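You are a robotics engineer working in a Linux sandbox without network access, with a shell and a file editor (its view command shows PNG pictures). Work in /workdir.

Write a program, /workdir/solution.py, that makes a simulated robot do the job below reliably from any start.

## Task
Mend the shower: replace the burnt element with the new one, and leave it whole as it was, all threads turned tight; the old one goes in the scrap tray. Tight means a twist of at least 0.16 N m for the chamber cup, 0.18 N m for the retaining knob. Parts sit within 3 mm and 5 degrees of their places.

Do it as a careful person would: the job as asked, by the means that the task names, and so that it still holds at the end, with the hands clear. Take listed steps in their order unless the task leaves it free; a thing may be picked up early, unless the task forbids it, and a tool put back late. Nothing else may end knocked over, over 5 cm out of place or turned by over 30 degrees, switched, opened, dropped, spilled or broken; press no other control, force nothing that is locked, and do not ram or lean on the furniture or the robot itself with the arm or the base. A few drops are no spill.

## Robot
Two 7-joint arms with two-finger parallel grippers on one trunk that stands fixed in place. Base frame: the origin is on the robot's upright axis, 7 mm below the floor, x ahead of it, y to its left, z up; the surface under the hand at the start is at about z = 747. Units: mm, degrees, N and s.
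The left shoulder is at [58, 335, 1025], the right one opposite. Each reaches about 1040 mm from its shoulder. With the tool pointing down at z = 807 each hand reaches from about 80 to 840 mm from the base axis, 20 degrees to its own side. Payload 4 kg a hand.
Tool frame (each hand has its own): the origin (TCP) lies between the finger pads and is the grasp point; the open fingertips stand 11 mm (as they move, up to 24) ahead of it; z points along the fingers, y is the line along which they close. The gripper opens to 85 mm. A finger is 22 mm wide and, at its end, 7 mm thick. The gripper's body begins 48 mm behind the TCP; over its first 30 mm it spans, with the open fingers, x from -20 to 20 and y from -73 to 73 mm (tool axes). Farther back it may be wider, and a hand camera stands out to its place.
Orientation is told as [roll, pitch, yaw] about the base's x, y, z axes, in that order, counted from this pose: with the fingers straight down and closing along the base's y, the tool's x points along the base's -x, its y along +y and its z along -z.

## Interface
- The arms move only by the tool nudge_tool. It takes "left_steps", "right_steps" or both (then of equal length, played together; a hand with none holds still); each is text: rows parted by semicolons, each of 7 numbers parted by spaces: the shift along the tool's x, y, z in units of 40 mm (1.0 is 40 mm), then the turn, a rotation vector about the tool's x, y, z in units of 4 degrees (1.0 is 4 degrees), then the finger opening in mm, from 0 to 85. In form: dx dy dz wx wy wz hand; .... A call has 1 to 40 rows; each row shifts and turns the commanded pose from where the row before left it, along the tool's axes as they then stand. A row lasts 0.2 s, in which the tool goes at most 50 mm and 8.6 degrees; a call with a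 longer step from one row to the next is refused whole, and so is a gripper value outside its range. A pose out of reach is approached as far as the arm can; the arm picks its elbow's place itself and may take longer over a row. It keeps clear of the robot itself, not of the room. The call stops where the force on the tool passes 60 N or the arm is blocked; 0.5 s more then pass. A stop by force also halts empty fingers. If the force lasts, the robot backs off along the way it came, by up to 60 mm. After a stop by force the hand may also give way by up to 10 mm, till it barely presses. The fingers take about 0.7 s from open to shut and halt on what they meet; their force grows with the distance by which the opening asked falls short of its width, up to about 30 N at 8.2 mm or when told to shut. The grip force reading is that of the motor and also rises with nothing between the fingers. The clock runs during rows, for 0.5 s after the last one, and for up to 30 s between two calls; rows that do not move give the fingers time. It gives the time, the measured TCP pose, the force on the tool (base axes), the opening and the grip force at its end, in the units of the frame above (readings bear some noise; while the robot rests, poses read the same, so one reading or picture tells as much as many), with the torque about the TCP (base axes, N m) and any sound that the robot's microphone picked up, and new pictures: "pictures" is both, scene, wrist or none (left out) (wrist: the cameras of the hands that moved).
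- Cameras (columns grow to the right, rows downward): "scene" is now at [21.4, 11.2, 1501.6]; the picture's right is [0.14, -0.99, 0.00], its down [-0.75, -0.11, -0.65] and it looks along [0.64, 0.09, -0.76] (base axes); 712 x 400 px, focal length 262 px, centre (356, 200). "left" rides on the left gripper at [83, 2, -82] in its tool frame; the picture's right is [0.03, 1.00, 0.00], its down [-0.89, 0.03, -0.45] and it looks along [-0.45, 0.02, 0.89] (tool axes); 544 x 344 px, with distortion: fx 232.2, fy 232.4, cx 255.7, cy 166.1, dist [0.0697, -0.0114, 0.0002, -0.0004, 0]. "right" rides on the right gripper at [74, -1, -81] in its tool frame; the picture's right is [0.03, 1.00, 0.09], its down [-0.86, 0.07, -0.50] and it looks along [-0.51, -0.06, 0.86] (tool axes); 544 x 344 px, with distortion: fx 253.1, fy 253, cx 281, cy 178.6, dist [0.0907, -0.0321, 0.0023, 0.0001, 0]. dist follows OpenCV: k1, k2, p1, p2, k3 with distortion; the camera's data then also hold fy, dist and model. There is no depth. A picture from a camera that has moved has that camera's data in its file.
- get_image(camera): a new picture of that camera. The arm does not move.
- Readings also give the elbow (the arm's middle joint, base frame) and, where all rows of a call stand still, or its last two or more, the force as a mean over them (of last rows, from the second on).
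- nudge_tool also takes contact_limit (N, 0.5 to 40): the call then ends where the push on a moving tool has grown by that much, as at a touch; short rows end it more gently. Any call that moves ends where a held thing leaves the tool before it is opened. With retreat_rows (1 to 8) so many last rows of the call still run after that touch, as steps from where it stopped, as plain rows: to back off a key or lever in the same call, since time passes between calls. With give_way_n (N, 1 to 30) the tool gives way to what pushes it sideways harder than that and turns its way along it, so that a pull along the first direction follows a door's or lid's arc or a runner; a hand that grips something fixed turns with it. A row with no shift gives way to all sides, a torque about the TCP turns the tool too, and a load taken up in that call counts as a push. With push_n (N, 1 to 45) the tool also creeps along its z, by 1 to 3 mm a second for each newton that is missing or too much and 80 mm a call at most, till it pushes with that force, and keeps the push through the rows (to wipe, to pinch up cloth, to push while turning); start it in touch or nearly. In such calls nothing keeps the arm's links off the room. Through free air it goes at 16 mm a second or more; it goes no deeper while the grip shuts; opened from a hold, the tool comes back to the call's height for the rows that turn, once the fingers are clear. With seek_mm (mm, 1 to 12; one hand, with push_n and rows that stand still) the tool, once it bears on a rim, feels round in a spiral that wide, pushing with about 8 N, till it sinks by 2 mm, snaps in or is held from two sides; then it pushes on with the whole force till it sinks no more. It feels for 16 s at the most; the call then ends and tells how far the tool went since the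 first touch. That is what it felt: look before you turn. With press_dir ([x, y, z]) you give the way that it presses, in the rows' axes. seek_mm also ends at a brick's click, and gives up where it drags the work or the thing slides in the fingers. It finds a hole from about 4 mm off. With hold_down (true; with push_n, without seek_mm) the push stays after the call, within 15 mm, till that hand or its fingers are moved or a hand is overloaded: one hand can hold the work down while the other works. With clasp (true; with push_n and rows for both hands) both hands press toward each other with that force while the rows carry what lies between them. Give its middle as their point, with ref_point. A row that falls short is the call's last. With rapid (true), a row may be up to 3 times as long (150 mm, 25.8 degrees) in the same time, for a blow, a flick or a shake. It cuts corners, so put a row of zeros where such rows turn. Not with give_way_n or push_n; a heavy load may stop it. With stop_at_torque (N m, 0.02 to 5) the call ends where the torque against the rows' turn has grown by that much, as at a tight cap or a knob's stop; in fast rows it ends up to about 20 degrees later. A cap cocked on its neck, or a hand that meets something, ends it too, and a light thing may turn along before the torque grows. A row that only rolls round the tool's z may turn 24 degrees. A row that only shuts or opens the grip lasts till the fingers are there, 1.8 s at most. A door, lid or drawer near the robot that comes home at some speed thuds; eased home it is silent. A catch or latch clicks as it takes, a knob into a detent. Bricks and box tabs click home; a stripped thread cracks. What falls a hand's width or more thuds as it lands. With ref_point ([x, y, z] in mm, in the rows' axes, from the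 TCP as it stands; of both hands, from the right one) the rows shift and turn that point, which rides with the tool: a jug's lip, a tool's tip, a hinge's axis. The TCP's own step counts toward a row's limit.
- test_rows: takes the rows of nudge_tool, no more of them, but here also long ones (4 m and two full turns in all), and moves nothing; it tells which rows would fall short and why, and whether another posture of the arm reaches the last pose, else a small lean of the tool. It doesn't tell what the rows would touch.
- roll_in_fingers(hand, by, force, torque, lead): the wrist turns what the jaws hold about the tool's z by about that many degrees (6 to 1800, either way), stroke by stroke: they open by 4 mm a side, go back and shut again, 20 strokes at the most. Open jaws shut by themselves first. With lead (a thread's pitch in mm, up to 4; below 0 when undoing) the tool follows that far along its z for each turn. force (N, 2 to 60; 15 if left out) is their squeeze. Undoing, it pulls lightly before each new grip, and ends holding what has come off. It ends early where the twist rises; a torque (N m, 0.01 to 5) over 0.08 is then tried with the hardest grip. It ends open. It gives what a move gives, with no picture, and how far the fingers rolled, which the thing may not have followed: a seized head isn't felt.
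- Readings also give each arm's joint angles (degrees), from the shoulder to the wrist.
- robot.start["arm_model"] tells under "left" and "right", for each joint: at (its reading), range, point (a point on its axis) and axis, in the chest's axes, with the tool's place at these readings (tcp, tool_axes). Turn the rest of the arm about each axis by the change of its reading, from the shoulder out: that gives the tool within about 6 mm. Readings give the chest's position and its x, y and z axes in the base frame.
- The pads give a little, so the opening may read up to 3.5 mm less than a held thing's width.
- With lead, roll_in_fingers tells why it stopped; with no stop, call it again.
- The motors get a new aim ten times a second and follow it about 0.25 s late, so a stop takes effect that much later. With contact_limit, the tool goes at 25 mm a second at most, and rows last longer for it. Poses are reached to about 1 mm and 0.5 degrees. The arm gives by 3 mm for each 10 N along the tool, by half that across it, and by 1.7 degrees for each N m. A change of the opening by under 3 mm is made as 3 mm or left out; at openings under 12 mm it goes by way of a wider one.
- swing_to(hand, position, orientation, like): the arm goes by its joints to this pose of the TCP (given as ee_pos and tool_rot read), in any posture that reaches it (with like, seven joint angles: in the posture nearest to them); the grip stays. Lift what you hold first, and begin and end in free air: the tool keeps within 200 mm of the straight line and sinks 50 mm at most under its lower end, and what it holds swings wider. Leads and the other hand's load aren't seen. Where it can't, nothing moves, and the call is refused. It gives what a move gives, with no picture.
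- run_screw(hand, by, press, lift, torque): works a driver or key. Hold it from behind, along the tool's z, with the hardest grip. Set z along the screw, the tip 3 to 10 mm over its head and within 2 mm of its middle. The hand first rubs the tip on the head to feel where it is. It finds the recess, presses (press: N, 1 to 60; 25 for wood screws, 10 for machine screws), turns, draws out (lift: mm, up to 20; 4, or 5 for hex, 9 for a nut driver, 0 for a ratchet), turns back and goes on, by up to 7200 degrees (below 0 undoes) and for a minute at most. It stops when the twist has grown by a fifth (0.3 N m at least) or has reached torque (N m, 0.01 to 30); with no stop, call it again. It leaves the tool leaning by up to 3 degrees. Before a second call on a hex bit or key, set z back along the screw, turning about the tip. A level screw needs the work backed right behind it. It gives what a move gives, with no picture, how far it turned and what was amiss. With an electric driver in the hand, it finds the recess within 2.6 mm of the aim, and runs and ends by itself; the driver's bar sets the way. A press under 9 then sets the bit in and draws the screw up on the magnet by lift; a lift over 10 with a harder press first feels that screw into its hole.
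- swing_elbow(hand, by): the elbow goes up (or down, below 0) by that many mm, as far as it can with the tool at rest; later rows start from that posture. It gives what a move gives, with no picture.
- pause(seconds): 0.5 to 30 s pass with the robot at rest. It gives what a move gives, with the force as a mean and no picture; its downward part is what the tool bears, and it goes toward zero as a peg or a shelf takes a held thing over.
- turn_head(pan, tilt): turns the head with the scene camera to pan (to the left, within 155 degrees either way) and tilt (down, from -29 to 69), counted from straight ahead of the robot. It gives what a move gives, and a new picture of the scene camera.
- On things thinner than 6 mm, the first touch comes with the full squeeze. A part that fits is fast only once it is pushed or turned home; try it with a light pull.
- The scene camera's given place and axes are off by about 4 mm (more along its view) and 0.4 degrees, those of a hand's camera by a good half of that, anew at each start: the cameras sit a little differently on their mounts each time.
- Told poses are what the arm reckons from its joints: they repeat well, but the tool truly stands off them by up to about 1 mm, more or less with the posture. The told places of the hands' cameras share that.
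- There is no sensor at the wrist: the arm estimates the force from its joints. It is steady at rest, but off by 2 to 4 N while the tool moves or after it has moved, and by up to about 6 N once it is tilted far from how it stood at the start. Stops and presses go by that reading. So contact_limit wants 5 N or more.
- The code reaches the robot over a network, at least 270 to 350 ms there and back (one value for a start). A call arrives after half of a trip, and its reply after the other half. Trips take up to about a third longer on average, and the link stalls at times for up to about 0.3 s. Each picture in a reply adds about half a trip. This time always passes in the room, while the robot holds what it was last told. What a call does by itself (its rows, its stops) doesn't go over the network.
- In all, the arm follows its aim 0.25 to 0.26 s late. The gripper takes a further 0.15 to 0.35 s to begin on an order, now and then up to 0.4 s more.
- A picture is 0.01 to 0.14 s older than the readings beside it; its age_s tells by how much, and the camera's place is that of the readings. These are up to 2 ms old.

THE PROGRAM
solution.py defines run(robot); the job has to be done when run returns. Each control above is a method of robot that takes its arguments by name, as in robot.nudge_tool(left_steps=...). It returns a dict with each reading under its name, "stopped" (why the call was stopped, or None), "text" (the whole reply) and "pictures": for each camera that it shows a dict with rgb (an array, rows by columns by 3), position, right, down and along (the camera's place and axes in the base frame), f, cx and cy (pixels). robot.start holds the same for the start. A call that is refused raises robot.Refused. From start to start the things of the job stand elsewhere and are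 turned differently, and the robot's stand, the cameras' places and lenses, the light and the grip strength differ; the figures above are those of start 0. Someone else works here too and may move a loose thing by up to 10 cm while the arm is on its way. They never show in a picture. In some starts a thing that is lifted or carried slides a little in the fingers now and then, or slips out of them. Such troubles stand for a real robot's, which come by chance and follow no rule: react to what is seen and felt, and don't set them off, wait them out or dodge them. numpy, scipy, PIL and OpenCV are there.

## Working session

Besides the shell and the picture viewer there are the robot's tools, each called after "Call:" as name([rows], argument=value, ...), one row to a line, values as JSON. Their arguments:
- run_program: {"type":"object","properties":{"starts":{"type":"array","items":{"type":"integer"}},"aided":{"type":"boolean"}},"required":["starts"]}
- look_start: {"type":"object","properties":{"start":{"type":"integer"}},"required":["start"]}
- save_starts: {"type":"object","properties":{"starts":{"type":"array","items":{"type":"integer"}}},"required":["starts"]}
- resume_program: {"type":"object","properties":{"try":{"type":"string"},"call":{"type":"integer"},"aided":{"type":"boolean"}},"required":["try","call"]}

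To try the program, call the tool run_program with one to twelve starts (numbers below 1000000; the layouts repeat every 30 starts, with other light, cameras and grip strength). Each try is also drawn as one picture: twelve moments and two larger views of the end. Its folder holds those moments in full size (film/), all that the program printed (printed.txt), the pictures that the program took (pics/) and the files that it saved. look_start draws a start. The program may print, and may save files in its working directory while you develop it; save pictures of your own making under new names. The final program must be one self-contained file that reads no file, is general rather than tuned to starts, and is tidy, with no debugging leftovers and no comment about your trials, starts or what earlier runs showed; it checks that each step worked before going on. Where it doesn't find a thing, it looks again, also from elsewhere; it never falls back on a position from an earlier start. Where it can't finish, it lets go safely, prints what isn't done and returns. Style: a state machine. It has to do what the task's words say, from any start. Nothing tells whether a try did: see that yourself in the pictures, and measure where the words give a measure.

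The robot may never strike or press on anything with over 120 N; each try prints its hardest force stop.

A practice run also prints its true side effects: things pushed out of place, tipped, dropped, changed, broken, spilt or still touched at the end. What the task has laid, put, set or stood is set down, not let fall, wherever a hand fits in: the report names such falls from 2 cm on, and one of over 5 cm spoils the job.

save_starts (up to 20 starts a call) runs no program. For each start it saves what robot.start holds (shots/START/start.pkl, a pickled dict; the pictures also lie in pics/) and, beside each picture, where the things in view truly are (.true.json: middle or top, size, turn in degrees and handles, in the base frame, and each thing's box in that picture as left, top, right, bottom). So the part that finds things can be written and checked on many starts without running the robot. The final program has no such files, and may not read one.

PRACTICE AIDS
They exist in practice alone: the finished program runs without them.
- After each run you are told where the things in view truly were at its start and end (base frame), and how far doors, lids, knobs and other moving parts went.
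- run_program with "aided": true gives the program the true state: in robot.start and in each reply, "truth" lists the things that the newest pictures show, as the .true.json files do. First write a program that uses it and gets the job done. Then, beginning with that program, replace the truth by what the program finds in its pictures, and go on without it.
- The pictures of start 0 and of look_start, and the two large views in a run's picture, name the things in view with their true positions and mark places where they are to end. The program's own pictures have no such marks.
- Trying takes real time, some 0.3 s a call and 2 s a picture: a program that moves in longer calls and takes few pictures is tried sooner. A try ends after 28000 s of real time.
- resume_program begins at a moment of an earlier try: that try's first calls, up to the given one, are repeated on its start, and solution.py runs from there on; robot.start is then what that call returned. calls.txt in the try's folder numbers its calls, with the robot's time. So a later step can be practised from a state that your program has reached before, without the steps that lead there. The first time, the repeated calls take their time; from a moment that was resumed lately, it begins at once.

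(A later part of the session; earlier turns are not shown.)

```bash
cd /workdir && cat src/70_skills.py
```

```text
# ---------------------------------------------------------------- handling

SNUG = 0.35                 # N m: ends a quick stroke
AIMED, TIGHT = 0.45, 0.34   # N m: the twist aimed at, and the least accepted; the readings are rough
PUSH_HOME = (20, 32, 45)    # N, tried in turn on the element's push fit
SAFE_PULL = 12.0            # N, less than the shower weighs


def opening_for(width, margin):
    """How wide to open round a thing; less where only a small margin can be kept from its surroundings."""
    return width + min(5 * margin, 20)


class Hand(Arm):
    """An arm with its camera, and what it can do with the parts."""

    def __init__(self, robot, side, bench):
        super().__init__(robot, side, bench)
        self.fix = self.white = None    # the camera's mount error and its colour of white
        self.shower = None              # the shower's foot, as this arm reckons it
        self.scale = 1.0

    # ---- looking and feeling

    def look(self):
        picture = self.robot.get_image(camera=self.side)["pictures"][self.side]
        return View(picture, self.fix, self.pose, self.width, self.white)

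    def look_from(self, point, roll=0.0):
        self.travel(self.leant(self.cleared(self.stance(point, roll))))
        if self.opening < WIDE and not self.load:
            self.set_fingers(WIDE)
        return self.look()

    def look_over(self, point, height):
        """A view of the point from above and a little short of it, clear of the fingers."""
        return self.look_from(point + Z * height - unit(level(point - self.shoulder)) * 15)

    def look_round(self, point, rolls):
        views = [self.look_from(point, rolls[0])]
        for by in np.diff(rolls):
            self.roll(by)
            views.append(self.look())
        return views

    def touch(self, top, force=None):
        """Feel with shut fingers how high a top stands that is expected at this point.

        With a force, it is first pressed down with that.
        """
        above = self.leant(self.stance(top + Z * 40, np.clip(self.roll_of(self.aim), -ROLL, ROLL)))
        tool = Pose(top - above.axis * fingertip(0), above.R)
        self.travel(tool.shifted(Z * 16))
        self.set_fingers(0)
        if not self.feel(tool.shifted(-Z * 14), step=1.5):
            raise Setback("the fingers felt nothing where the top should be")
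        if force:
            self.press(force)
            return self.touch(top)
        height = self.pose.out(hand_points(0))[:, 2].min()
        self.go(tool.shifted(Z * 16))
        self.set_fingers(WIDE)
        dbg('touch', 'height-top %.2f' % (height - top[2]))  #dbg
        return height

    def survey(self):
        """Measure the closed shower's place and size, and with them this hand's camera."""
        self.fix = self.white = None
        foot = self.bench.shower
        views = [self.look_over(foot.out(Z * SHOWER.height), 100)]
        guesses = spot(views[0], SHOWER, level_ground(foot.p[2]), foot)
        if not guesses:
            raise Setback(f"the {self.side} camera does not show the shower")
        rough = fit(views, SHOWER, Pose(guesses[0].p), 10, 0, reaches=(14, 8, 4, 2)).pose
        eye = views[0].camera.p
        views += self.look_round(rough.out(Z * (SHOWER.height + 55)), (0, 120, -120))
        # one view can't tell a small, near shower from a large, far one; the others decide
        size, rough = max(((k, fit(views, SHOWER.scaled(k), Pose(eye + (rough.p - eye) * k), 2, 0, reaches=(8, 4, 2),
                                   mount=(2.5, 0.3))) for k in np.arange(0.91, 1.1, 0.03)),
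                          key=lambda sized: sized[1].support)
        shape = SHOWER.scaled(size)
        settings = dict(tilt=0, size=0.04, mount=(2.5, 0.3), reaches=(10, 5, 3, 2, 2))
        seen = fit(views, shape, rough.pose, (5, 5, 8), **settings)
        if seen.support < 0.6 or seen.holes < 25:
            raise Setback(f"what the {self.side} camera shows is not the closed shower")
        top = seen.pose.out(Z * shape.height * seen.scale)
        top[2] = self.touch(top)
        found = fit(views, shape, Pose(top - Z * shape.height), (3, 3, 0), **settings)
        self.shower, self.fix, self.scale = found.pose, found.fix, size * found.scale
        for view in views:
            view.camera = view.told @ self.fix
        pixels, paints = cover_pixels(views[1], SHOWER.scaled(self.scale), self.shower)
        self.white = np.percentile(sample(views[1].rgb, pixels[paints == "white"]), 20, axis=0) / 0.86
        dbg('survey', top, 'scale %.3f %.3f D %.1f' % (size * seen.scale, self.scale, self.scale * 124), self.fix.p, self.white, 'sup %.2f' % found.support, truth('retaining knob'), truth('spray plate'))  #dbg
        return views

    def see_shower(self):
        """Find the shower's axis anew. Returns "knob", "plate", "burnt element" or None: what shows on top."""
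        side = 1 if self.roll_of(self.aim) > 0 else -1
        views = self.look_round(self.shower.out(Z * (SHOWER.height * self.scale + 50)), (80 * side, -80 * side))
        settings = dict(tilt=0, size=0.005, reaches=(14, 8, 4, 2, 2))
        found = fit(views, BOWL.under(PLATE, PLATE_SEAT).scaled(self.scale), self.shower, 4, **settings)
        covered = found.holes > 25
        if not covered:
            found = fit(views, OPEN_SHOWER.scaled(self.scale), self.shower, (4, 4, 0.5), **settings)
        dbg('see_shower', found.pose.p - self.shower.p, 'sup %.2f holes %d' % (found.support, found.holes), truth('clamped shower body'))  #dbg
        if found.support < 0.5:
            raise Setback("the shower is not where it was")
        self.shower = self.shower.shifted(level(found.pose.p - self.shower.p))

        def shows(paint, height):
            face = self.shower.out((circle(16) * 8 + Z * height) * self.scale)
            dbg('shows', paint, [sample(view.match(paint), view.project(face)).mean() for view in views])  #dbg
            return np.mean([sample(view.match(paint), view.project(face)) for view in views]) > 0.3

        if covered:
            return "knob" if shows("blue", SHOWER.height) else "plate"
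        return "burnt element" if shows("char", ELEMENT_SEAT + BURNT.height) else None

    def measure(self, part, guess):
        """Look closely, from two sides, for the part at about this pose. True if it is there."""
        aimed = guess.out(Z * part.shape.height / 2)
        point = aimed + Z * (part.shape.height / 2 + 50)
        if self.posture(self.stance(point))[3] > 140:
            return False
        outside = np.clip(wrap(bearing(aimed - self.shoulder) - bearing(aimed - self.shower.p)), -90, 90)
        for spread in (45, 60):
            rolls = sorted((outside - spread, outside + spread), key=lambda roll: abs(roll - self.roll_of(self.aim)))
            views = [self.look_from(point, rolls[0])]
            seen = self.bench.spot(views[0], part, guess, lambda place: length(level(place - aimed)) < 60)
            if not seen:
                continue
            views.append(self.look_from(point, rolls[1]))
            found = self.best_fit(views, part, seen)
            if self.is_credible(views, part, found):
                part.pose, part.lost = found.pose, False
                if part.name == "knob":
                    part.pose = right_way_round(views, part.shape, part.pose)
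                return True
        return False

    def best_fit(self, views, part, guesses):
        """One view leaves a part's distance and lean in doubt; both views decide among the guesses."""
        def merit(found):
            return found.support * mean_likeness(views, part.shape, found.pose) * (0.8 if found.pose.leaning else 1)

        sight = unit(guesses[0].p - views[0].camera.p)
        starts = [aligned(views, part.shape, guess, (X, Y, sight)) for guess in guesses]
        starts += [guesses[0].shifted(sight * depth) for depth in (0, -7, 7, -14)]
        fits = [fit(views, part.shape, start, 5, 10, reaches=(8, 5, 3, 2, 2)) for start in starts]
        return max((self.settled(views, part, found) for found in fits), key=merit)

    def settled(self, views, part, found):
        """The fit again, with the part standing or lying flat, if it nearly does so."""
        axis, middle = found.pose.axis, found.pose.out(Z * part.shape.height / 2)
        flat = np.ptp(self.bench.heights(found.pose.out(part.shape.rims() * [0.3, 0.3, 1]), 0, part)) == 0
        lying = turn(Z * bearing(axis)) @ turn(Y * (90 - part.shape.taper))
        for axes, tilt in [(np.eye(3), 0), (turn(Y * 180), 0)] + [(lying, (10, 0))] * int(flat):
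            if angle_between(axis, axes[:, 2]) < (3 if found.holes > 20 else 16):
                rest = Pose(middle - axes[:, 2] * part.shape.height / 2, axes)
                return fit(views, part.shape, rest, 3, tilt, reaches=(5, 3, 2, 2))
        return found

    def is_credible(self, views, part, found):
        middle = found.pose.out(Z * part.shape.height / 2)
        sunk = any(middle[2] < block.heights(middle, -5) + 3 for block in self.bench.stand)
        holes_due = part.shape.sieve and not -0.85 < found.pose.axis[2] < -0.4
        dbg('measure', part.name, middle, found.pose.axis, 'sup %.2f holes %d' % (found.support, found.holes), [round(likeness(view, part.shape, found.pose), 2) for view in views], truth(part.name))  #dbg
        return (found.support > (0.6 if found.pose.leaning else 0.5) and (found.holes > 20 or not holes_due)
                and mean_likeness(views, part.shape, found.pose) > 0.25 and not sunk)

    def find_on_seat(self, part):
        """True if the part has fallen onto its seat. The cup hardly shows against the bowl, so it is felt for."""
        seated = self.shower.shifted(Z * (part.seat + part.entry / 2))
        if part.name == "cup":
            with suppress(Setback):
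                top = seated.out(Z * part.shape.height)
                part.pose, part.lost = seated.shifted(Z * (self.touch(top) - top[2])), False
                return True
        return self.measure(part, seated)

    # ---- picking and placing

    def reach_round(self, tool, width, margin=6):
        """Come down to the pose with the fingers open round a thing of this width."""
        self.set_fingers(opening_for(width, margin))
        self.travel(tool.shifted(uphill(tool.R[:, 1]) * 30))
        if self.feel(tool, step=3.0) and self.pose.p[2] > tool.p[2] + 3:
            raise Setback("something is in the way of the fingers")

    def shut_on(self, part, width):
        self.set_fingers(0)
        dbg('shut', part.name, 'w-width %.1f' % (self.width - width), 'off', self.pose.into(part.middle))  #dbg
        if not -4.5 < self.width - width < 2.5:
            raise Setback(f"the fingers missed the {part.name}")
        closing = self.pose.R[:, 1]
        part.pose = part.pose.shifted(closing * (closing @ (self.pose.p - self.aim.p)))

    def hold(self, part):
        self.load, self.held, part.mounted = part, self.pose.inverse() @ part.pose, False

    def take(self, part, lean=0.0):
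        """Grip an upright part along its axis. Shutting from two sides centres it in the fingers."""
        def grip(roll):
            return self.stance(part.grip_point, roll, -part.pose.axis)

        def cramped(rolls):
            roomy = all(self.fits(grip(roll), part, part.width, 6) for roll in np.linspace(*rolls, 5))
            return not roomy, rolls[0] == rolls[1], abs(rolls[0] - self.roll_of(self.aim)) + abs(rolls[1])

        pairs = [(roll - by, roll + by) for roll in range(-105, 106, 15) for by in (45, -45, 0)]
        first, second = min(pairs, key=cramped)
        self.reach_round(grip(first), part.width)
        self.shut_on(part, part.width)
        self.set_fingers(part.width + 16)
        self.roll(second - first)
        self.go(grip(second) @ Pose(np.zeros(3), turn(Y * lean)))
        self.shut_on(part, part.width)
        self.hold(part)

    def placings(self, part, tool, axis=Z):
        """Poses on free spots, with its axis so inclined, to which this grip can bring the part; the best first."""
        held = tool.inverse() @ part.pose
        axes = turn_onto(part.pose.axis, axis) @ part.pose.R

        def effort(goal):
            return abs(self.roll_of(goal) - self.roll_of(tool)) + 3 * abs(self.posture(goal)[5] - 65)

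        for place in self.bench.free_spots(part, self.shoulder)[:40:4]:
            goals = [part.shape.resting(turn(Z * yaw) @ axes, place) @ held.inverse() for yaw in range(0, 360, 15)]
            for goal in sorted(filter(self.is_easy, goals), key=effort):
                if self.fits(goal, part, part.width, 10):
                    yield goal @ held

    def fits(self, tool, part, width, margin):
        """Whether the hand has room to open and shut on the part at this pose."""
        return all(self.room(tool, margin, opening, part) > 1.5 for opening in (width, opening_for(width, margin)))

    def put_aside(self):
        """Stand the load on a free spot."""
        pose = next(self.placings(self.load, self.pose), None)
        if not pose:
            raise Setback(f"there is no free spot for the {self.load.name}")
        self.set_down(pose)

    def set_down(self, pose):
        """Lower the load until it rests at about this pose, let go and back off."""
        part = self.load
        tool = self.leant(pose @ self.held.inverse())
        above = tool.shifted(Z * LOAD_CLEARANCE)
        self.travel(self.leant(above))
        dbg_hold(self)  #dbg
        self.go(above)
        if not self.feel(tool.shifted(-Z * 16)) or self.pose.p[2] > tool.p[2] + 18:
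            self.bench.shunned.append(Block(Pose(pose.p), (0, 0), pose.p[2], part.shape.radius))
            raise Setback(f"the {part.name} did not come to rest where it should")
        dbg('set_down', part.name, 'dz %.1f' % (self.pose.p[2] - tool.p[2]))  #dbg
        self.let_go()

    def let_go(self):
        self.load = None
        self.set_fingers(self.width + 20)
        self.go(self.aim.shifted(uphill(self.aim.R[:, 1]) * 35), step=15)

    def slanted_grips(self, part, margin):
        """The possible fingertip grips on a part that lies or stands on its head, as (tool pose, width)."""
        axis, height = part.pose.axis, part.shape.height
        lying = axis[2] > -0.7
        across = [turn(axis * by) @ unit(np.cross(Z, axis)) for by in (0, 10, -10)] if lying else circle(12)[:6]

        def round_(ring, share, depth):
            point = part.pose.out(Z * (ring.low + share * (ring.high - ring.low)))
            return [(point, line, 2 * ring.radius, depth * ring.radius) for line in across]

        foot, head = part.shape.rings[0], part.shape.rings[-1]
        if lying:
            lines = round_(part.handle, 0.5, 0.55)
            if height < 60 and abs(axis[2]) < 0.5:
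                lines += [(part.middle, axis, height, depth) for depth in (6, 0, -5)]
            lines += round_(foot, 0.5, 0.55) + round_(head, 0.7, 0.35 if head is part.handle else 1.5)
        else:
            lines = round_(foot, 0.5, 0.55) + round_(foot, 0.3, 0.25)
        for point, line, width, depth in lines:
            for slant, closing in product((45, -35, 35, -45, 0, 20, -20), (line, -line)):
                down = -uphill(closing)
                axes = np.c_[np.cross(closing, down), closing, down] @ turn(Y * slant)
                tool = Pose(point - axes @ [-3 * np.sign(slant), 0, fingertip(width) - depth], axes)
                fouls_part = width < part.shape.radius and tool.axis @ axis > 0.1
                if not fouls_part and self.is_easy(tool) and self.fits(tool, part, width, margin):
                    yield tool, width

    def ways_to_stand(self, part, margin):
        """Each as (grip, width, the part's pose afterwards)."""
        for tool, width in self.slanted_grips(part, margin):
            if tool.axis @ part.pose.axis < -0.45:
                yield from ((tool, width, pose) for pose in self.placings(part, tool))

    def ways_to_lay(self, part, margin):
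        """Like ways_to_stand, but these lay the part down so that a second grip can stand it up."""
        for tool, width in sorted(self.slanted_grips(part, margin), key=lambda grip: round(grip[0].axis[2], 1)):
            lying = level(part.pose.axis if part.pose.axis[2] > -0.7 else -tool.axis)
            if length(lying) < 0.5:
                continue
            for pose in islice(self.placings(part, tool, unit(lying)), 24):
                laid = copy(part)
                laid.pose = pose
                if next(self.ways_to_stand(laid, 20), None):
                    yield tool, width, pose

    def ways_to_tip(self, part, margin):
        """Like ways_to_stand, but by a wide rim: the part is left leaning so little that it settles on its foot."""
        rim, axis = max(part.shape.rings), part.pose.axis
        width, leaning = rim.high - rim.low, unit(unit(level(axis)) * 0.7 + Z)
        for by, closing in product((0, 20, -20), (axis, -axis)) if part.shape.sieve and axis[2] < 0.7 else ():
            inward = turn(axis * by) @ -uphill(axis)
            point = part.pose.out(Z * (rim.low + width / 2)) - inward * rim.radius
            tool = Pose(point, np.c_[np.cross(closing, inward), closing, inward])
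            if self.is_easy(tool) and self.fits(tool, part, width, margin):
                yield from ((tool, width, pose) for pose in self.placings(part, tool, leaning))

    def turn_up(self, part, margins):
        """Stand the part up if it can be gripped for that; else lay it down where it can."""
        for margin, ways in product(margins, (self.ways_to_stand, self.ways_to_tip, self.ways_to_lay)):
            for tool, width, pose in ways(part, margin):
                dbg('turn_up', margin, 'width %.0f' % width, 'tool axis', tool.axis, 'x', tool.R[:, 0], 'goal', pose.axis, np.round(self.posture(tool)))  #dbg
                self.reach_round(tool, width, margin)
                self.shut_on(part, width)
                self.hold(part)
                self.draw_out()
                self.set_down(pose)
                return
        raise Setback(f"the {part.name} lies where it can't be gripped")

    # ---- work on the shower

    def lean_for(self, point):
        return angle_between(self.leant(self.stance(point)).axis, -Z)

    def lift_off(self, part, lean=0.0):
        """Grip a part that sits on the shower unthreaded, and draw it off."""
        self.reach_round(self.stance(part.grip_point) @ Pose(np.zeros(3), turn(Y * lean)), part.width)
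        self.shut_on(part, part.width)
        self.hold(part)
        self.draw_up(self.cleared(self.aim, 6).p[2] - self.aim.p[2])

    def draw_up(self, by):
        """Pull the load straight up; where it sticks, ease it with a twist and pull again."""
        start = self.aim
        for twist in (0, 15, -15, 0):
            if not self.probe(start.shifted(Z * by).rolled(twist), SAFE_PULL, 3.0):
                return
        self.feel(start.shifted(-Z))
        part, self.load = self.load, None
        part.mounted = True
        raise Setback(f"the {part.name} does not come off the shower with a light pull")

    def draw_out(self):
        """Draw a load that is on the shower clear of whatever it may be sitting in or over."""
        if self.bench.off_axis(self.load) < BOWL.radius:
            self.draw_up(BURNT.height * self.scale)

    def roll_back(self, part, height, roll):
        """Let go of a part on its thread, and roll the open fingers back round it for the next stroke."""
        self.set_fingers(part.width + 14)
        self.aim = self.aim.shifted(Z * (self.pose.p[2] - self.aim.p[2]))
        point = level(self.shower.p) + Z * height
        self.play([self.stance(point, rolled) for rolled in np.linspace(self.roll_of(self.aim), roll, 15)])

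    def unscrew(self, part):
        """Undo the part stroke by stroke, until a light pull lifts it."""
        self.reach_round(self.stance(part.grip_point, ROLL), part.width)
        self.shut_on(part, part.width)
        for stroke in range(1, 15):
            self.roll(-2 * ROLL, -1.8, step=15)
            height = self.pose.p[2]
            self.probe(self.aim.shifted(Z * 9), step=1.2)
            dbg('unscrew', 'h %.1f rise %.1f' % (height - part.grip_point[2], self.pose.p[2] - height))  #dbg
            if self.pose.p[2] > height + 6:
                part.pose = part.pose.shifted(Z * (self.pose.p[2] - part.grip_point[2]))
                self.hold(part)
                return
            self.play([self.aim.shifted(Z * (height - self.pose.p[2]))])
            self.roll_back(part, min(height, part.grip_point[2] + 2 + stroke * part.pitch * ROLL / 180), ROLL)
            self.set_fingers(0)
        raise Setback(f"the {part.name} does not come off its thread")

    def take_off(self, part):
        """Take the top part off the shower."""
        part.mount(self.shower)
        if part.pitch:
            self.unscrew(part)
            self.draw_out()
        else:
            self.lift_off(part)

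    def over_seat(self):
        return (self.pose @ self.held).p[2] - self.shower.p[2] - self.load.seat

    def offer(self, roll):
        """Lower the load onto the shower's axis until it has found its way in."""
        part = self.load

        def tool(over):
            foot = self.shower.p + Z * (part.seat + over)
            pose = Pose(foot) @ self.held.inverse()
            return pose.turned(turn(Z * (self.roll_of(pose) - roll)), foot)

        clear = tool(LOAD_CLEARANCE - self.room(tool(0)))
        self.travel(clear)
        dbg_hold(self)  #dbg
        self.go(clear)
        self.feel(tool(-5))
        dbg('offer', part.name, 'over %.1f' % self.over_seat(), 'foot off', level((self.pose @ self.held).p - self.shower.p))  #dbg
        if part.entry < self.over_seat() < part.shape.height + 15:
            self.press(8, seek_mm=5)
            dbg('offer sought', part.name, 'over %.1f' % self.over_seat(), 'foot off', level((self.pose @ self.held).p - self.shower.p))  #dbg
            self.feel(self.aim.shifted(-Z * (self.over_seat() + 5)))
        if self.over_seat() > part.entry:
            self.draw_up(clear.p[2] - self.aim.p[2])
            raise Setback(f"the {part.name} does not find its way in")

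    def screw_down(self, part):
        """Run the gripped part down its thread and turn it tight. Returns the twist measured."""
        gentle, height = self.width - 4, self.pose.p[2]
        strokes = int(part.turns * 180 / ROLL) + 1
        for stroke in range(strokes + 8):
            self.set_fingers(gentle)
            start = self.roll_of(self.aim)
            snug = self.roll(ROLL - start, part.pitch * (ROLL - start) / 360 + 0.6, step=12, stop_at_torque=SNUG)
            dbg('screw', snug, 'z %.1f roll %.0f' % (self.pose.p[2] - part.grip_point[2], self.roll_of(self.pose)), self.torque, self.reading("ft_force"))  #dbg
            height -= part.pitch * (self.roll_of(self.aim) - start) / 360
            self.roll_back(part, max(height, part.grip_point[2] + 1.5), -ROLL)
            dbg_yaw(self)  #dbg
            for _ in range(4 if snug or stroke > strokes else 0):
                twist = self.tighten(part)
                if twist > TIGHT:
                    return twist
                if twist < 0.12:
                    break
        raise Setback(f"the {part.name} does not get tight")

    def tighten(self, part):
        """Turn on in small steps with the hardest grip. Returns the twist: the torque that goes as the fingers open."""
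        unloaded = self.torque
        self.set_fingers(0)
        for step in range(40):
            self.roll(0.7)
            loaded = self.torque
            dbg('twist %.2f (%.2f)' % (loaded - unloaded, unloaded))  #dbg
            if loaded - unloaded > AIMED or (step > 7 and loaded - unloaded < 0.1):
                break
        self.set_fingers(part.width + 14)
        dbg('released %.2f' % (loaded - self.torque))  #dbg
        dbg_yaw(self)  #dbg
        return loaded - self.torque
```

```bash
cd /workdir && cat src/60_arm.py src/50_bench.py
```

```text
# ---------------------------------------------------------------- moving

WIDE = 85.0             # the gripper's full opening
CLEARANCE = 15.0        # kept from things while travelling
LOAD_CLEARANCE = 25.0   # the same with a load, which may have slid in the fingers
TOUCH = 6.0             # N, the change of force that counts as a touch
ROLL = 150.0            # how far the wrist rolls to either side
EASY_REACH, FULL_REACH = 0.972, 0.99    # shares of the stretched arm's length


def hand_points(opening):
    """Points on the outside of the fingers, gripper, camera and wrist, in the tool's frame."""
    gap, tip = opening / 2, fingertip(opening)
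    half = np.vstack([grid([-11, 0, 11], [gap, gap + 7], [tip, tip - 12]),
                      grid([-12, 0, 12], [gap, gap + 14], [tip - 25, tip - 40]),
                      grid([-20, 0, 20], [gap + 5, gap + 28], [tip - 52]),
                      grid([-24, 0, 24], [0, 25, 50, 76], [-45, -80]),
                      grid([-45, 0, 45], [0, 42], [-80, -130, -200, -310]),
                      grid([50, 80, 108], [0, 25, 48], [-62, -115])])
    return np.vstack([half, half * [1, -1, 1]])


class Arm:
    """One arm: its reach, and its moves over the bench."""

    def __init__(self, robot, side, bench):
        self.robot, self.side, self.bench = robot, side, bench
        self.mirror = 1 if side == "left" else -1
        model = robot.start["arm_model"][side]
        chest = Pose(robot.start["chest position"], np.transpose(robot.start["chest axes"]))
        joints = chest.out(model["point"])
        self.shoulder = level(joints[0]) + Z * joints[1, 2]
        self.upper, self.fore = length(joints[3] - joints[1]), length(joints[5] - joints[3])
        self.hand = length(chest.out(model["tcp"]) - joints[5])
        self.home = self.stance(self.shoulder + [360, 90 * self.mirror, 5])
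        self.reply = robot.start
        self.aim = self.pose            # the commanded pose
        self.opening = WIDE             # the commanded opening
        self.load = self.held = None    # the loose part in the fingers, and its pose in the tool
        self.heard = ""

    def reading(self, name):
        return np.array(self.reply[f"{self.side}_{name}"], float)

    @property
    def pose(self):
        axes = Rotation.from_euler("xyz", self.reading("tool_rot"), degrees=True).as_matrix()
        return Pose(self.reading("ee_pos"), axes @ TOOL_DOWN)

    @property
    def width(self):
        return float(self.reading("gripper_width"))

    @property
    def torque(self):
        """The torque on the tool about the vertical, in N m."""
        return float(self.reading("ft_torque")[2])

    @property
    def miss(self):
        """How far the tool is from its commanded pose, in mm or degrees."""
        off = self.aim.inverse() @ self.pose
        return max(length(off.p), length(turn_vector(off.R)))

    @property
    def snapped(self):
        """Whether a push fit was last heard to snap in rather than to pop out."""
        return self.heard.rfind("snap") > self.heard.rfind("pop")

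    # ---- poses

    def stance(self, point, roll=0.0, axis=-Z):
        """The tool at the point, pointing along the axis; unrolled, its camera is on the far side."""
        upright = turn(Z * (bearing(point - self.shoulder) + 180)) @ TOOL_DOWN
        return Pose(point, turn_onto(-Z, axis) @ upright).rolled(roll)

    def roll_of(self, pose):
        return bearing(self.stance(pose.p, 0, pose.axis).R.T @ pose.R[:, 0])

    def to_wrist(self, pose):
        return pose.p - pose.axis * self.hand - self.shoulder

    def leant(self, pose, reach=EASY_REACH):
        """The pose, leant outward as little as brings it within reach."""
        about = np.cross(unit(level(pose.p - self.shoulder)), Z)
        for _ in range(120):
            if length(self.to_wrist(pose)) < reach * (self.upper + self.fore):
                break
            pose = pose.turned(turn(about * 0.5), pose.p)
        return pose

    def posture(self, pose):
        """The joint angles that reach the pose with the elbow up."""
        reach = self.to_wrist(pose)
        cosine = (reach @ reach - self.upper ** 2 - self.fore ** 2) / (2 * self.upper * self.fore)
        elbow = np.degrees(np.arccos(np.clip(cosine, -1, 1)))
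        lift = angle_between(Z, reach) - bearing(X * self.upper + heading(elbow) * self.fore)
        forearm = turn(Z * bearing(reach)) @ turn(Y * (lift + elbow))
        twist, bend, roll = Rotation.from_matrix(forearm.T @ pose.R).as_euler("ZYZ", degrees=True)
        return [-self.mirror * bearing(reach), lift, 0.0, float(elbow),
                self.mirror * float(twist), float(bend), self.mirror * wrap(float(roll) + 180)]

    def is_easy(self, pose):
        """Whether the arm gets to the pose well clear of its joints' ends, its dead points and the other arm."""
        _, _, _, elbow, twist, bend, roll = self.posture(pose)
        across = -self.mirror * (self.shoulder + self.to_wrist(pose))[1]
        return (across < 180 and 18 < elbow < 138 and abs(twist) < 100 and 20 < bend < 110 and abs(roll) < ROLL + 5
                and abs(self.roll_of(pose)) < 170 and abs(roll * self.mirror - self.roll_of(pose)) < 90)

    def room(self, pose, margin=CLEARANCE, opening=None, without=None):
        """How far the hand and its load could sink from the pose before they meet something."""
        points = hand_points(self.width if opening is None else opening)
        if self.load and self.load is not without:
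            points = np.vstack([points, self.held.out(self.load.shape.rims()), self.held.p])
        points = pose.out(points)
        return float((points[:, 2] - self.bench.heights(points, margin, without or self.load)).min())

    def cleared(self, pose, clearance=CLEARANCE):
        return pose.shifted(Z * max(clearance - self.room(pose), 0))

    # ---- moves

    def note(self, reply):
        """Take in a reply, and return why it stopped. A load that has left the fingers is a setback."""
        self.reply = reply
        self.heard += str(reply.get("heard") or "")
        stopped = reply["stopped"] or ("out of reach" if "out of reach" in reply["text"] else None)
        if stopped:
            self.aim = self.pose
        if self.load:
            part, part.pose = self.load, self.pose @ self.held
            if self.width < 12 or "left the" in (stopped or ""):
                self.load, part.lost = None, True
                raise Setback(f"the {part.name} slipped out of the fingers")
        return stopped

    def play(self, poses, **options):
        """Run one row to each pose. Returns why the move was stopped, or None."""
        for first in range(0, len(poses), 40):
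            rows, last = [], self.aim
            for pose in poses[first:first + 40]:
                step, last = last.inverse() @ pose, pose
                numbers = [*step.p / 40, *turn_vector(step.R) / 4, self.opening]
                rows.append(" ".join(f"{number:.5f}" for number in numbers))
            reply = self.robot.nudge_tool(**{f"{self.side}_steps": "; ".join(rows)}, **options)
            self.aim = last
            stopped = self.note(reply)
            if stopped:
                return stopped
        return None

    def line(self, targets, step):
        """Poses along straight lines through the targets, a row apart."""
        poses, start = [], self.aim
        for target in targets:
            count = 1 + int(max(length(target.p - start.p) / step,
                                length(turn_vector(start.R.T @ target.R)) / 7.5))
            poses += [self.leant(start.toward(target, (k + 1) / count), FULL_REACH) for k in range(count)]
            start = poses[-1]
        return poses

    def go(self, *targets, step=35.0):
        """Move through free air. After a push the commanded pose has crept away, and it takes a second go."""
        for _ in range(3):
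            stopped = self.play(self.line(targets, step))
            if stopped:
                raise Setback(f"the {self.side} arm was stopped: {stopped}")
            if self.miss > 3:
                self.play([self.aim])
            dbg('   track', self.pose.p - self.aim.p, turn_vector(self.pose.R @ self.aim.R.T))  #dbg
            if self.miss <= 3:
                self.aim = self.aim.toward(self.pose, 0.2)      # works off a lasting offset, move by move
                return
            self.aim, targets = self.pose, targets[-1:]
        raise Setback(f"the {self.side} arm fell short of its aim")

    def probe(self, target, limit=TOUCH, step=2.0):
        """Move up or down toward the target until something resists. True if something did."""
        start, way = self.aim, target.p - self.aim.p
        if not self.play(self.line([target], step), contact_limit=limit):
            return abs(self.pose.p[2] - target.p[2]) > 3
        share = (self.pose.p - start.p) @ way / max(way @ way, 1.0)
        self.aim = self.leant(start.toward(target, share), FULL_REACH)
        return True

    def feel(self, target, step=2.0):
        """Like probe; but as the force is only estimated, a touch counts once it is felt twice in one place."""
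        touched = None
        while self.probe(target, step=step):
            if touched is not None and length(self.pose.p - touched) < 2.5:
                return True
            touched = self.pose.p
        return False

    def roll(self, degrees, feed=0.0, step=22.0, **options):
        """Roll about the tool's axis while feeding along it. True if the roll was stopped."""
        shares = np.linspace(0, 1, 2 + int(abs(degrees) / step))[1:]
        poses = [self.aim.shifted(self.aim.axis * feed * k).rolled(degrees * k) for k in shares]
        return bool(self.play(poses, **options))

    def press(self, force, **options):
        """Push straight down with this force, starting in touch."""
        self.play([self.aim] * 8, push_n=force, press_dir=(-Z @ self.aim.R).tolist(), **options)
        self.aim = self.pose

    def set_fingers(self, opening):
        self.opening = float(np.clip(opening, 0, WIDE))
        self.play([self.aim])

    def travel(self, target):
        """Go to the target over the top of everything on the bench."""
        start = self.aim
        ends = np.array([[*pose.p, *pose.axis, self.roll_of(pose)] for pose in (start, target)])
        turning = np.hypot(ends[1, 6] - ends[0, 6], angle_between(start.axis, target.axis))
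        count = 2 + int(max(length(target.p - start.p) / 34, turning / 6.5))
        way = [self.stance(row[:3], row[6], unit(row[3:6])) for row in np.linspace(*ends, count)]
        lowest = max(pose.p[2] - self.room(pose) for pose in way) + (LOAD_CLEARANCE if self.load else CLEARANCE)
        self.go(*[pose.shifted(Z * max(lowest - pose.p[2], 0)) for pose in way], target)

    def swing_home(self):
        """Go home by the joints, well above the bench. That also restores the arm's elbow-up posture."""
        below = self.home.p[2] - self.pose.p[2]
        if below > 30:
            self.go(self.aim.shifted(Z * below))
        angles = Rotation.from_matrix(self.home.R @ TOOL_DOWN).as_euler("xyz", degrees=True)
        self.note(self.robot.swing_to(hand=self.side, position=self.home.p.tolist(),
                                      orientation=angles.tolist(), like=self.posture(self.home)))
        self.aim = self.home

    @property
    def at_home(self):
        return length(self.pose.p - self.home.p) < 10

    def go_home(self):
        if not self.at_home:
            self.travel(self.home)


# ---------------------------------------------------------------- the bench

ROUGH_HEIGHT = 750.0    # of the work surface, good for the first look only
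MAT_THICKNESS = 11.0
TRAY_HALF, TRAY_RIM, TRAY_FLOOR = (50.0, 63.0), 21.0, 4.0
LEAFLET_HEIGHT = 280.0


class Block:
    """An upright prism on a rectangle grown by corner; hollow down to its floor, if it has one."""

    WALL = 5.0

    def __init__(self, pose, half, top, corner=0.0, floor=None):
        self.pose, self.half, self.top, self.corner = pose, np.array(half), top, corner
        self.floor = top if floor is None else floor

    def gap(self, points):
        """The level distance from its side, below 0 inside."""
        beyond = np.abs(self.pose.into(points)[..., :2]) - self.half
        return np.linalg.norm(np.maximum(beyond, 0), axis=-1) + np.minimum(beyond.max(-1), 0) - self.corner

    def heights(self, points, margin):
        gap = self.gap(points)
        return np.where(gap > margin, -np.inf, np.where(gap < -self.WALL - margin, self.floor, self.top))


def part_blocks(part):
    rise, run = abs(part.pose.axis[2]), length(level(part.pose.axis))
    for ring in part.shape.rings:
        middle, half = part.pose.out(Z * (ring.low + ring.high) / 2), (ring.high - ring.low) / 2
        yield Block(Pose(middle), (0, 0), middle[2] + half * rise + ring.radius * run,
                    np.hypot(ring.radius, half * run))


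class Bench:
    """What stands where on the work surface, as a map of heights."""

    def __init__(self):
        self.mat = self.tray = self.leaflet = self.shower = None
        self.stand, self.bowl = [], []
        self.parts = {}
        self.shunned = []       # blocks round the spots where something could not be set down

    def see_mat(self, scene, height):
        plan = floor_plan(scene, height)
        teal = (scene.redness < -0.2) & (scene.blueness > 0.05) & (np.linalg.norm(level(plan), axis=2) < 1200)
        teal &= scene.brightness > np.median(np.append(scene.brightness[teal], 0)) - 0.35
        self.mat = Block(*patch(scene, teal, height), height)
        if self.mat.half.min() < 120:
            raise Setback("the work mat is not in view")
        scene.rgb[self.mat.gap(plan) > 120] = 0
        scene.balance(scene.brightest(self.mat.gap(plan) < 0))

    def see_tray(self, view):
        """Take the tray's place from the view, if that shows all of it."""
        rim = self.mat.top + TRAY_RIM
        near = self.mat.gap(floor_plan(view, rim)) < 120
        patches = [patch(view, near & (view.redness > red), rim - 3) for red in (0.45, 0.55, 0.7, 0.85)]
        pose, half = min(patches, key=lambda found: length(np.sort(found[1]) - TRAY_HALF))
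        whole = length(np.sort(half) - TRAY_HALF) < 13
        dbg('tray', pose.p, half, whole, truth('scrap tray'))  #dbg
        if whole:
            self.tray = Block(pose, half, rim, floor=self.mat.top + TRAY_FLOOR)
        return whole

    def see_leaflet(self, scene):
        plan = floor_plan(scene, self.mat.top)
        paper = ((scene.match("white") > 0.2) & (self.mat.gap(plan) < 0)).astype(np.uint8)
        shower = scene.project(self.shower.out(SHOWER.rims() * [1.3, 1.3, 1.1]))
        cv2.fillConvexPoly(paper, cv2.convexHull(shower.astype(np.int32)), 0)
        paper = cv2.morphologyEx(paper, cv2.MORPH_CLOSE, np.ones((3, 9)))
        self.leaflet = Block(*patch(scene, paper, self.mat.top), self.mat.top + LEAFLET_HEIGHT, 8)

    def set_shower(self, shower, scale, direction):
        self.shower, foot = shower, shower.p[2]
        frame = Pose(shower.p, turn(Z * direction))
        self.stand = [Block(frame @ Pose(X * 17.5 * scale), np.array([88, 75]) * scale, foot + 11 * scale),
                      Block(frame @ Pose(X * 85 * scale), np.array([28, 22]) * scale, foot + 80 * scale)]
        self.bowl = [Block(frame, (0, 0), foot + 78 * scale, 63 * scale, floor=foot + 62 * scale),
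                     Block(frame, (0, 0), foot + 73 * scale, 21 * scale)]

    def off_axis(self, part):
        """How far the part is from the shower's axis."""
        return length(level(part.middle - self.shower.p))

    def things(self, without=None):
        """The blocks of everything but the mat and the given part."""
        parts = [part for part in self.parts.values() if not (part.lost or without and part.name == without.name)]
        return [self.tray, self.leaflet, *self.stand, *self.bowl, *chain(*map(part_blocks, parts))]

    def heights(self, points, margin=0.0, without=None):
        """The height of the highest thing within the margin round each point."""
        tops = [block.heights(points, margin) for block in [self.mat] + self.things(without)]
        return np.maximum(np.max(tops, axis=0), self.mat.top - MAT_THICKNESS)

    def spot(self, view, part, last=None, wanted=lambda point: True):
        """The poses at which the view may show the part resting on the bench, the likeliest first."""
        others = [other for other in self.parts.values() if other is not part and not other.lost
                  and (part.name == "new element" or not other.mounted)]
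        taken = [self.leaflet, *(block for other in others for block in part_blocks(other))]
        blocks = [block for block in [self.mat] + self.things(part) if block is not self.leaflet]
        blocks.sort(key=lambda block: -block.floor)

        def ground(view, pixel, over):
            ray = view.rays(pixel)[0]
            for block in blocks + [None]:
                floor = block.floor if block else self.mat.top - MAT_THICKNESS
                point = view.camera.p + ray * (floor + over - view.camera.p[2]) / min(ray[2], -0.01)
                if not block or block.gap(point) < 0:
                    return point

        def possible(point):
            return (wanted(point) and length(point - self.shower.p) < 520 and self.mat.gap(point) < 300
                    and all(block.gap(point) > 0 for block in taken))

        return spot(view, part.shape, ground, last, possible, attitudes(part.shape))

    def lookouts(self, wide):
        """Places from over which the hands' cameras see all round the shower."""
        ahead, across = ((-210, -80, 50), (-330, -110, 110, 330)) if wide else ((-150, -20, 120), (-190, 0, 190))
        return list(self.shower.p + grid(ahead, across, [0]))

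    def free_spots(self, part, shoulder):
        """Bare, level places for the part in easy reach of the shoulder, the best first."""
        steps = np.arange(-280, 281, 20)
        spots = self.shower.p + grid(steps, steps, [0])
        radius = max(part.shape.radius, part.shape.height / 2)
        from_shower = np.linalg.norm(spots - self.shower.p, axis=1)
        from_shoulder = np.linalg.norm(level(spots - shoulder), axis=1)
        edge = self.mat.gap(spots)
        room = np.min([block.gap(spots) for block in self.things(part) + self.shunned], axis=0) - radius
        bare = ((np.abs(edge) > radius + 20) & (edge < 150) & (room > 40) & (self.leaflet.gap(spots) > 150)
                & (from_shower > 170) & (from_shower < 280) & (np.abs(from_shoulder - 540) < 140))
        cost = 0.3 * from_shower + 0.5 * np.abs(from_shoulder - 550) - np.minimum(room, 70) + 40 * (edge > 0)
        spots[:, 2] = self.mat.top - MAT_THICKNESS * (edge > 0)
        return spots[bare][np.argsort(cost[bare])]
```

```bash
cd /workdir && cat src/10_head.py src/20_shapes.py src/40_finding.py
```

```text
"""Mend the electric shower: open it, swap the element, close it tight.

Lengths are in mm, angles in degrees, all in the robot's base frame unless noted.
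"""
from collections import Counter, namedtuple
from contextlib import suppress
from copy import copy
from itertools import chain, islice, product
from operator import itemgetter

import cv2
import numpy as np
from scipy.optimize import least_squares
from scipy.spatial.transform import Rotation


class Setback(Exception):
    """A step did not work out. The state machine recovers and tries it again."""


# ---------------------------------------------------------------- geometry

X, Y, Z = np.eye(3)
TOOL_DOWN = np.diag([-1.0, 1.0, -1.0])


def unit(v):
    return v / np.maximum(np.linalg.norm(v, axis=-1, keepdims=True), 1e-9)


def length(v):
    return float(np.linalg.norm(v))


def level(v):
    """The horizontal part of a vector."""
    return np.asarray(v, float) * [1, 1, 0]


def uphill(normal):
    """The steepest way up in the plane with this normal."""
    return unit(Z - normal * normal[2])


def turn(vector):
    """The rotation matrix of a rotation vector."""
    return Rotation.from_rotvec(np.array(vector, float), degrees=True).as_matrix()


def turn_vector(matrix):
    return Rotation.from_matrix(matrix).as_rotvec(degrees=True)


def angle_between(a, b):
    return float(np.degrees(np.arctan2(length(np.cross(a, b)), a @ b)))


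def turn_onto(a, b):
    """The shortest rotation that takes direction a to direction b."""
    about = np.cross(a, b)
    if length(about) < 1e-9:
        about = np.cross(a, X if abs(a[0]) < 0.9 else Y)
    return turn(unit(about) * angle_between(a, b))


def bearing(v):
    return float(np.degrees(np.arctan2(v[1], v[0])))


def heading(degrees):
    return turn(Z * degrees) @ X


def wrap(degrees):
    return (degrees + 180) % 360 - 180


def circle(count):
    """So many points round the unit circle."""
    angles = np.linspace(0, 2 * np.pi, count, endpoint=False)
    return np.c_[np.cos(angles), np.sin(angles), np.zeros(count)]


def grid(*axes):
    """All combinations of the given values, one to a row."""
    return np.stack(np.meshgrid(*axes), -1).reshape(-1, len(axes)).astype(float)


class Pose:
    """A place p and the axes R of a frame."""

    def __init__(self, p, R=None):
        self.p = np.array(p, float)
        self.R = np.eye(3) if R is None else np.array(R, float)

    @property
    def axis(self):
        return self.R[:, 2]

    @property
    def leaning(self):
        """Whether the axis is neither plumb nor level."""
        return 0.2 < abs(self.axis[2]) < 0.99

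    def __matmul__(self, other):
        return Pose(self.out(other.p), self.R @ other.R)

    def inverse(self):
        return Pose(-self.p @ self.R, self.R.T)

    def out(self, points):
        return np.asarray(points, float) @ self.R.T + self.p

    def into(self, points):
        return (np.asarray(points, float) - self.p) @ self.R

    def shifted(self, by):
        return Pose(self.p + by, self.R)

    def rolled(self, degrees):
        return Pose(self.p, self.R @ turn(Z * degrees))

    def turned(self, rotation, about):
        return Pose(about + rotation @ (self.p - about), rotation @ self.R)

    def toward(self, other, share):
        return Pose(self.p + (other.p - self.p) * share,
                    self.R @ turn(turn_vector(self.R.T @ other.R) * share))


# ---------------------------------------------------------------- the parts

Ring = namedtuple("Ring", "radius low high paint")


class Shape:
    """A round part as a stack of cylinders on its z axis, in the proportions of the shower.

    The true size is measured at each start and applied with scaled().
    """

    def __init__(self, rings, sieve=None, scale=1.0):
        self.rings = [Ring(*ring) for ring in rings]
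        self.sieve = sieve      # height of the face with the spray holes, if it has one
        self.scale = scale
        self.height = max(ring.high for ring in self.rings)
        widest = max(self.rings)
        self.radius = widest.radius
        self.taper = bearing([widest.low, widest.radius - self.rings[0].radius])    # its slope when lying

    def scaled(self, k):
        rings = [(r * k, low * k, high * k, paint) for r, low, high, paint in self.rings]
        return Shape(rings, self.sieve and self.sieve * k, self.scale * k)

    def under(self, other, at):
        """This shape with another one stacked on it at the given height."""
        rings = [(r, low + at, high + at, paint) for r, low, high, paint in other.rings]
        sieve = other.sieve + at if other.sieve else self.sieve
        return Shape(self.rings + rings, sieve, self.scale)

    def cast(self, eye, rays):
        """For unit rays from the eye: the first ring hit (-1 for none) and the distance to it."""
        a = np.maximum(rays[:, 0] ** 2 + rays[:, 1] ** 2, 1e-12)
        b = rays[:, :2] @ eye[:2]
        rise = np.where(np.abs(rays[:, 2]) < 1e-9, 1e-9, rays[:, 2])
        first, nearest = np.full(len(rays), -1), np.full(len(rays), np.inf)
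        for index, ring in enumerate(self.rings):
            square = b * b - a * (eye[:2] @ eye[:2] - ring.radius ** 2)
            root = np.sqrt(np.maximum(square, 0))
            ends = (np.array([[ring.low], [ring.high]]) - eye[2]) / rise
            enter = np.maximum((-b - root) / a, ends.min(0))
            leave = np.minimum((-b + root) / a, ends.max(0))
            hit = (square > 0) & (enter < leave) & (enter > 0) & (enter < nearest)
            first[hit], nearest[hit] = index, enter[hit]
        return first, nearest

    def rims(self, count=16):
        """Points round the ends of all rings."""
        return np.vstack([circle(count) * ring.radius + Z * z
                          for ring in self.rings for z in (ring.low, ring.high)])

    def resting(self, axes, spot):
        """The pose with these axes in which the part rests with its middle over the spot."""
        lowest = (self.rims() @ axes.T)[:, 2].min()
        return Pose(spot - level(axes[:, 2]) * self.height / 2 - Z * lowest, axes)


ELEMENT_SEAT, CUP_SEAT, PLATE_SEAT, KNOB_SEAT = 62.3, 62.8, 78.3, 118.3    # over the mat
SIEVE_RADII = np.array([36.0, 45.0, 54.0])

KNOB = Shape([(16, 0, 28, "blue")])
PLATE = Shape([(62, 0, 16, "white"), (28.5, 16, 40, "white")], sieve=16)
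CUP = Shape([(24.5, 0, 52, "grey"), (3.8, 52, 79, "grey")])
COVER = CUP.under(PLATE, PLATE_SEAT - CUP_SEAT).under(KNOB, KNOB_SEAT - CUP_SEAT)
NEW = Shape([(11.3, 0, 10.3, "brass"), (9, 10.3, 34.6, "coil"), (14.5, 34.6, 45.4, "cream")])
BURNT = Shape([(11.3, 0, 10.3, "brass"), (10, 10.3, 34.6, "char"), (14.5, 34.6, 45.4, "char")])
BOWL = Shape([(50, 0, 35, "bowl"), (58, 35, 55, "bowl"), (62, 55, 78, "bowl")])
OPEN_SHOWER = BOWL.under(Shape([(62.4, 0, 1.1, "white")]), 77)
SHOWER = BOWL.under(PLATE, PLATE_SEAT).under(KNOB, KNOB_SEAT)

# handle: the ring to grip; seat: the foot's height over the mat; entry: how far over its seat
# the part stands at most once it has found its way in; pitch and turns: those of its thread
Kind = namedtuple("Kind", "shape handle seat entry pitch turns")
KINDS = {
    "burnt element": Kind(BURNT, 2, ELEMENT_SEAT, 4.0, None, 0),
    "new element": Kind(NEW, 2, ELEMENT_SEAT, 4.0, None, 0),
    "cup": Kind(CUP, 0, CUP_SEAT, 9.0, 3.0, 2.3),
    "plate": Kind(PLATE, 1, PLATE_SEAT, 4.0, None, 0),
    "knob": Kind(KNOB, 0, KNOB_SEAT, 13.0, 1.25, 6.0),
    "cover": Kind(COVER, 4, CUP_SEAT, 9.0, 3.0, 2.3),      # cup, plate and knob in one piece
}


class Part:
    """A part at its measured size, and where it was last seen or put."""

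    def __init__(self, name, scale, pose):
        kind = KINDS[name]
        self.name, self.pose = name, pose
        self.shape = kind.shape.scaled(scale)
        self.handle = self.shape.rings[kind.handle]
        self.width = 2 * self.handle.radius
        self.seat = kind.seat * scale
        self.entry, self.pitch, self.turns = kind.entry, kind.pitch, kind.turns
        self.mounted = self.lost = False

    @property
    def middle(self):
        return self.pose.out(Z * self.shape.height / 2)

    @property
    def grip_point(self):
        return self.pose.out(Z * (self.handle.high - 1))

    @property
    def upright(self):
        return self.pose.axis[2] > 0.9

    def mount(self, shower):
        self.pose, self.mounted, self.lost = shower.shifted(Z * self.seat), True, False


# ---------------------------------------------------------------- finding

def cover_pixels(view, shape, pose):
    """Pixels on and round the part that the fingers don't hide, and the paint due at each."""
    corners = view.project(pose.out(shape.rims(8)))
    middle, span = (corners.max(0) + corners.min(0)) / 2, np.ptp(corners, axis=0)
    steps = np.linspace(-0.6, 0.6, 24)
    pixels = middle + span * grid(steps, steps)
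    rays = view.rays(pixels)
    first = shape.cast(pose.into(view.camera.p), rays @ pose.R)[0]
    paints = np.array([ring.paint for ring in shape.rings] + ["none"])[first]
    seen = view.sees(view.camera.p + rays * length(pose.out(Z * shape.height / 2) - view.camera.p))
    seen &= (seen & (first >= 0)).sum() > 0.5 * (first >= 0).sum()
    return pixels[seen], paints[seen]


def likeness(view, shape, pose):
    """How well the picture's colours match the part at this pose, from 0 to 1."""
    pixels, paints = cover_pixels(view, shape, pose)
    scores, weights = [], []
    for paint in PAINTS.keys() & set(paints):
        match = sample(view.match(paint), pixels)
        around = match[paints == "none"].sum() / max((paints == "none").sum(), 1)
        scores.append(np.log(max(match[paints == paint].mean() * (1 - around), 0.03)))
        weights.append((paints == paint).sum())
    return float(np.exp(np.average(scores, weights=weights))) if scores else 0.0


def mean_likeness(views, shape, pose):
    return np.mean([likeness(view, shape, pose) for view in views])


def aligned(views, shape, pose, ways):
    """The pose, shifted in the given ways until the colours match best."""
    for step in np.array([0.3, 0.3, 0.15, 0.15]) * shape.radius:
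        shifts = [np.zeros(3), *(side * step * way for way in ways for side in (-1, 1))]
        pose = max(map(pose.shifted, shifts), key=lambda moved: mean_likeness(views, shape, moved))
    return pose


def blobs(view, paint, radius):
    """The pixels where patches of the paint, of about this radius, stand out; the clearest first."""
    match = view.match(paint)
    strength = cv2.GaussianBlur(match, (0, 0), 0.5 * radius) - cv2.blur(match, (int(5 * radius),) * 2)
    peaks = (strength == cv2.dilate(strength, np.ones((int(2 * radius) + 1,) * 2))) & (strength > 0.05)
    rows, columns = np.nonzero(peaks)
    return np.c_[columns, rows][np.argsort(-strength[peaks])[:30]]


def attitudes(shape):
    """The directions in which the axis of a loose part may point."""
    directions = [Z, *unit(circle(8) * 0.4 + Z)]
    if not shape.sieve:
        directions += list(circle(24))
    elif shape.height > shape.radius:
        directions += list(unit(circle(12) * 1.15 - Z))     # toppled onto its rim and head
    if shape.rings[-1].radius > shape.rings[0].radius:
        directions.append(-Z)
    return directions


def distinct(poses):
    """The poses, without those whose axis runs much like that of an earlier one."""
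    kept = []
    for pose in poses:
        if all(abs(pose.axis @ other.axis) < 0.95 for other in kept):
            kept.append(pose)
    return kept


def spot(view, shape, ground, last=None, possible=lambda point: True, directions=(Z,)):
    """The poses at which the picture may show the part, the likeliest first.

    ground(view, pixel, over) gives the point on the pixel's ray that lies so high over what
    a part could rest on. last is where the part is expected; possible(point) bounds the search.
    """
    guesses = []
    rests = [shape.resting(turn_onto(Z, direction), np.zeros(3)) for direction in directions]
    distance = length(ground(view, view.centre, shape.height / 2) - view.camera.p)
    for ring in {ring.paint: ring for ring in sorted(shape.rings) if ring.paint in PAINTS}.values():
        pixels = blobs(view, ring.paint, min(ring.radius * view.focal[0] / distance, 60))
        for pixel in [pixel for pixel in pixels if possible(ground(view, pixel, ring.radius))][:3]:
            for rest in rests:
                middle = rest.out(Z * (ring.low + ring.high) / 2)
                guesses.append(rest.shifted(ground(view, pixel, middle[2]) - middle))
    guesses.sort(key=lambda pose: -likeness(view, shape, pose))
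    scored = []
    for guess in guesses[1:3] + distinct(guesses)[:16] + ([last] if last else []):
        start = aligned([view], shape, guess, (X, Y))
        found = fit([view], shape, start, 3, 2 if abs(guess.axis[2]) > 0.99 else 10, reaches=(8, 5, 3, 2))
        scored.append((likeness(view, shape, found.pose) * found.support, found.pose))
    scored.sort(key=itemgetter(0), reverse=True)
    return distinct([pose for score, pose in scored if score > max(0.15, 0.6 * scored[0][0])])[:5]


def right_way_round(views, shape, pose):
    """The knob's pose, turned end for end if need be: its foot is the end with the dark bore."""
    ends = [pose, pose @ Pose(Z * shape.height, turn(Y * 180))]
    view, end = max(((view, end) for view in views for end in ends),
                    key=lambda pair: unit(pair[1].p - pair[0].camera.p) @ pair[1].axis)
    middle = end.out(grid(np.arange(-3, 4), np.arange(-3, 4), [0]))
    centre = np.percentile(sample(view.brightness, view.project(middle)), 10)
    face = np.median(sample(view.brightness, view.project(end.out(circle(16) * 10))))
    dbg('bore', centre - face)  #dbg
    if centre > face - 0.3:
        ends.remove(end)
        return ends[0]
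    return end


def level_ground(height):
    return lambda view, pixel, over: view.on_plane(pixel, Z * (height + over))[0]


def patch(view, mask, height):
    """The rectangle (pose, half sides) round the mask's largest patch, taken to lie level."""
    mask = cv2.morphologyEx(mask.astype(np.uint8), cv2.MORPH_OPEN, np.ones((3, 3)))
    borders, _ = cv2.findContours(mask, cv2.RETR_EXTERNAL, cv2.CHAIN_APPROX_NONE)
    if not borders:
        return Pose(Z * height), np.zeros(2)
    border = view.on_plane(max(borders, key=cv2.contourArea)[:, 0], Z * height)
    (x, y), sides, yaw = cv2.minAreaRect(border[:, :2].astype(np.float32))
    return Pose([x, y, height], turn(Z * yaw)), np.array(sides) / 2


def floor_plan(view, height):
    """For each pixel, the point that it shows on a level plane."""
    rays = view.rays(grid(np.arange(view.size[0]), np.arange(view.size[1])))
    points = view.camera.p + rays * (height - view.camera.p[2]) / np.minimum(rays[:, 2:], -0.01)
    return points.reshape(view.size[1], view.size[0], 3)


def stand_direction(views, shower, scale):
    """The bearing from the shower's axis to the post of its blue stand."""
    plate = grid(np.linspace(-68, 103, 36), np.linspace(-73, 73, 30), [10]) * scale
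    masks = [np.float32(view.blueness > np.maximum(0.15, -view.redness)) for view in views]

    def blue(degrees):
        points = Pose(shower.p, turn(Z * degrees)).out(plate)
        return sum(sample(mask, view.project(points)) @ view.sees(points) for view, mask in zip(views, masks))

    return max(range(-180, 180, 2), key=blue)
```

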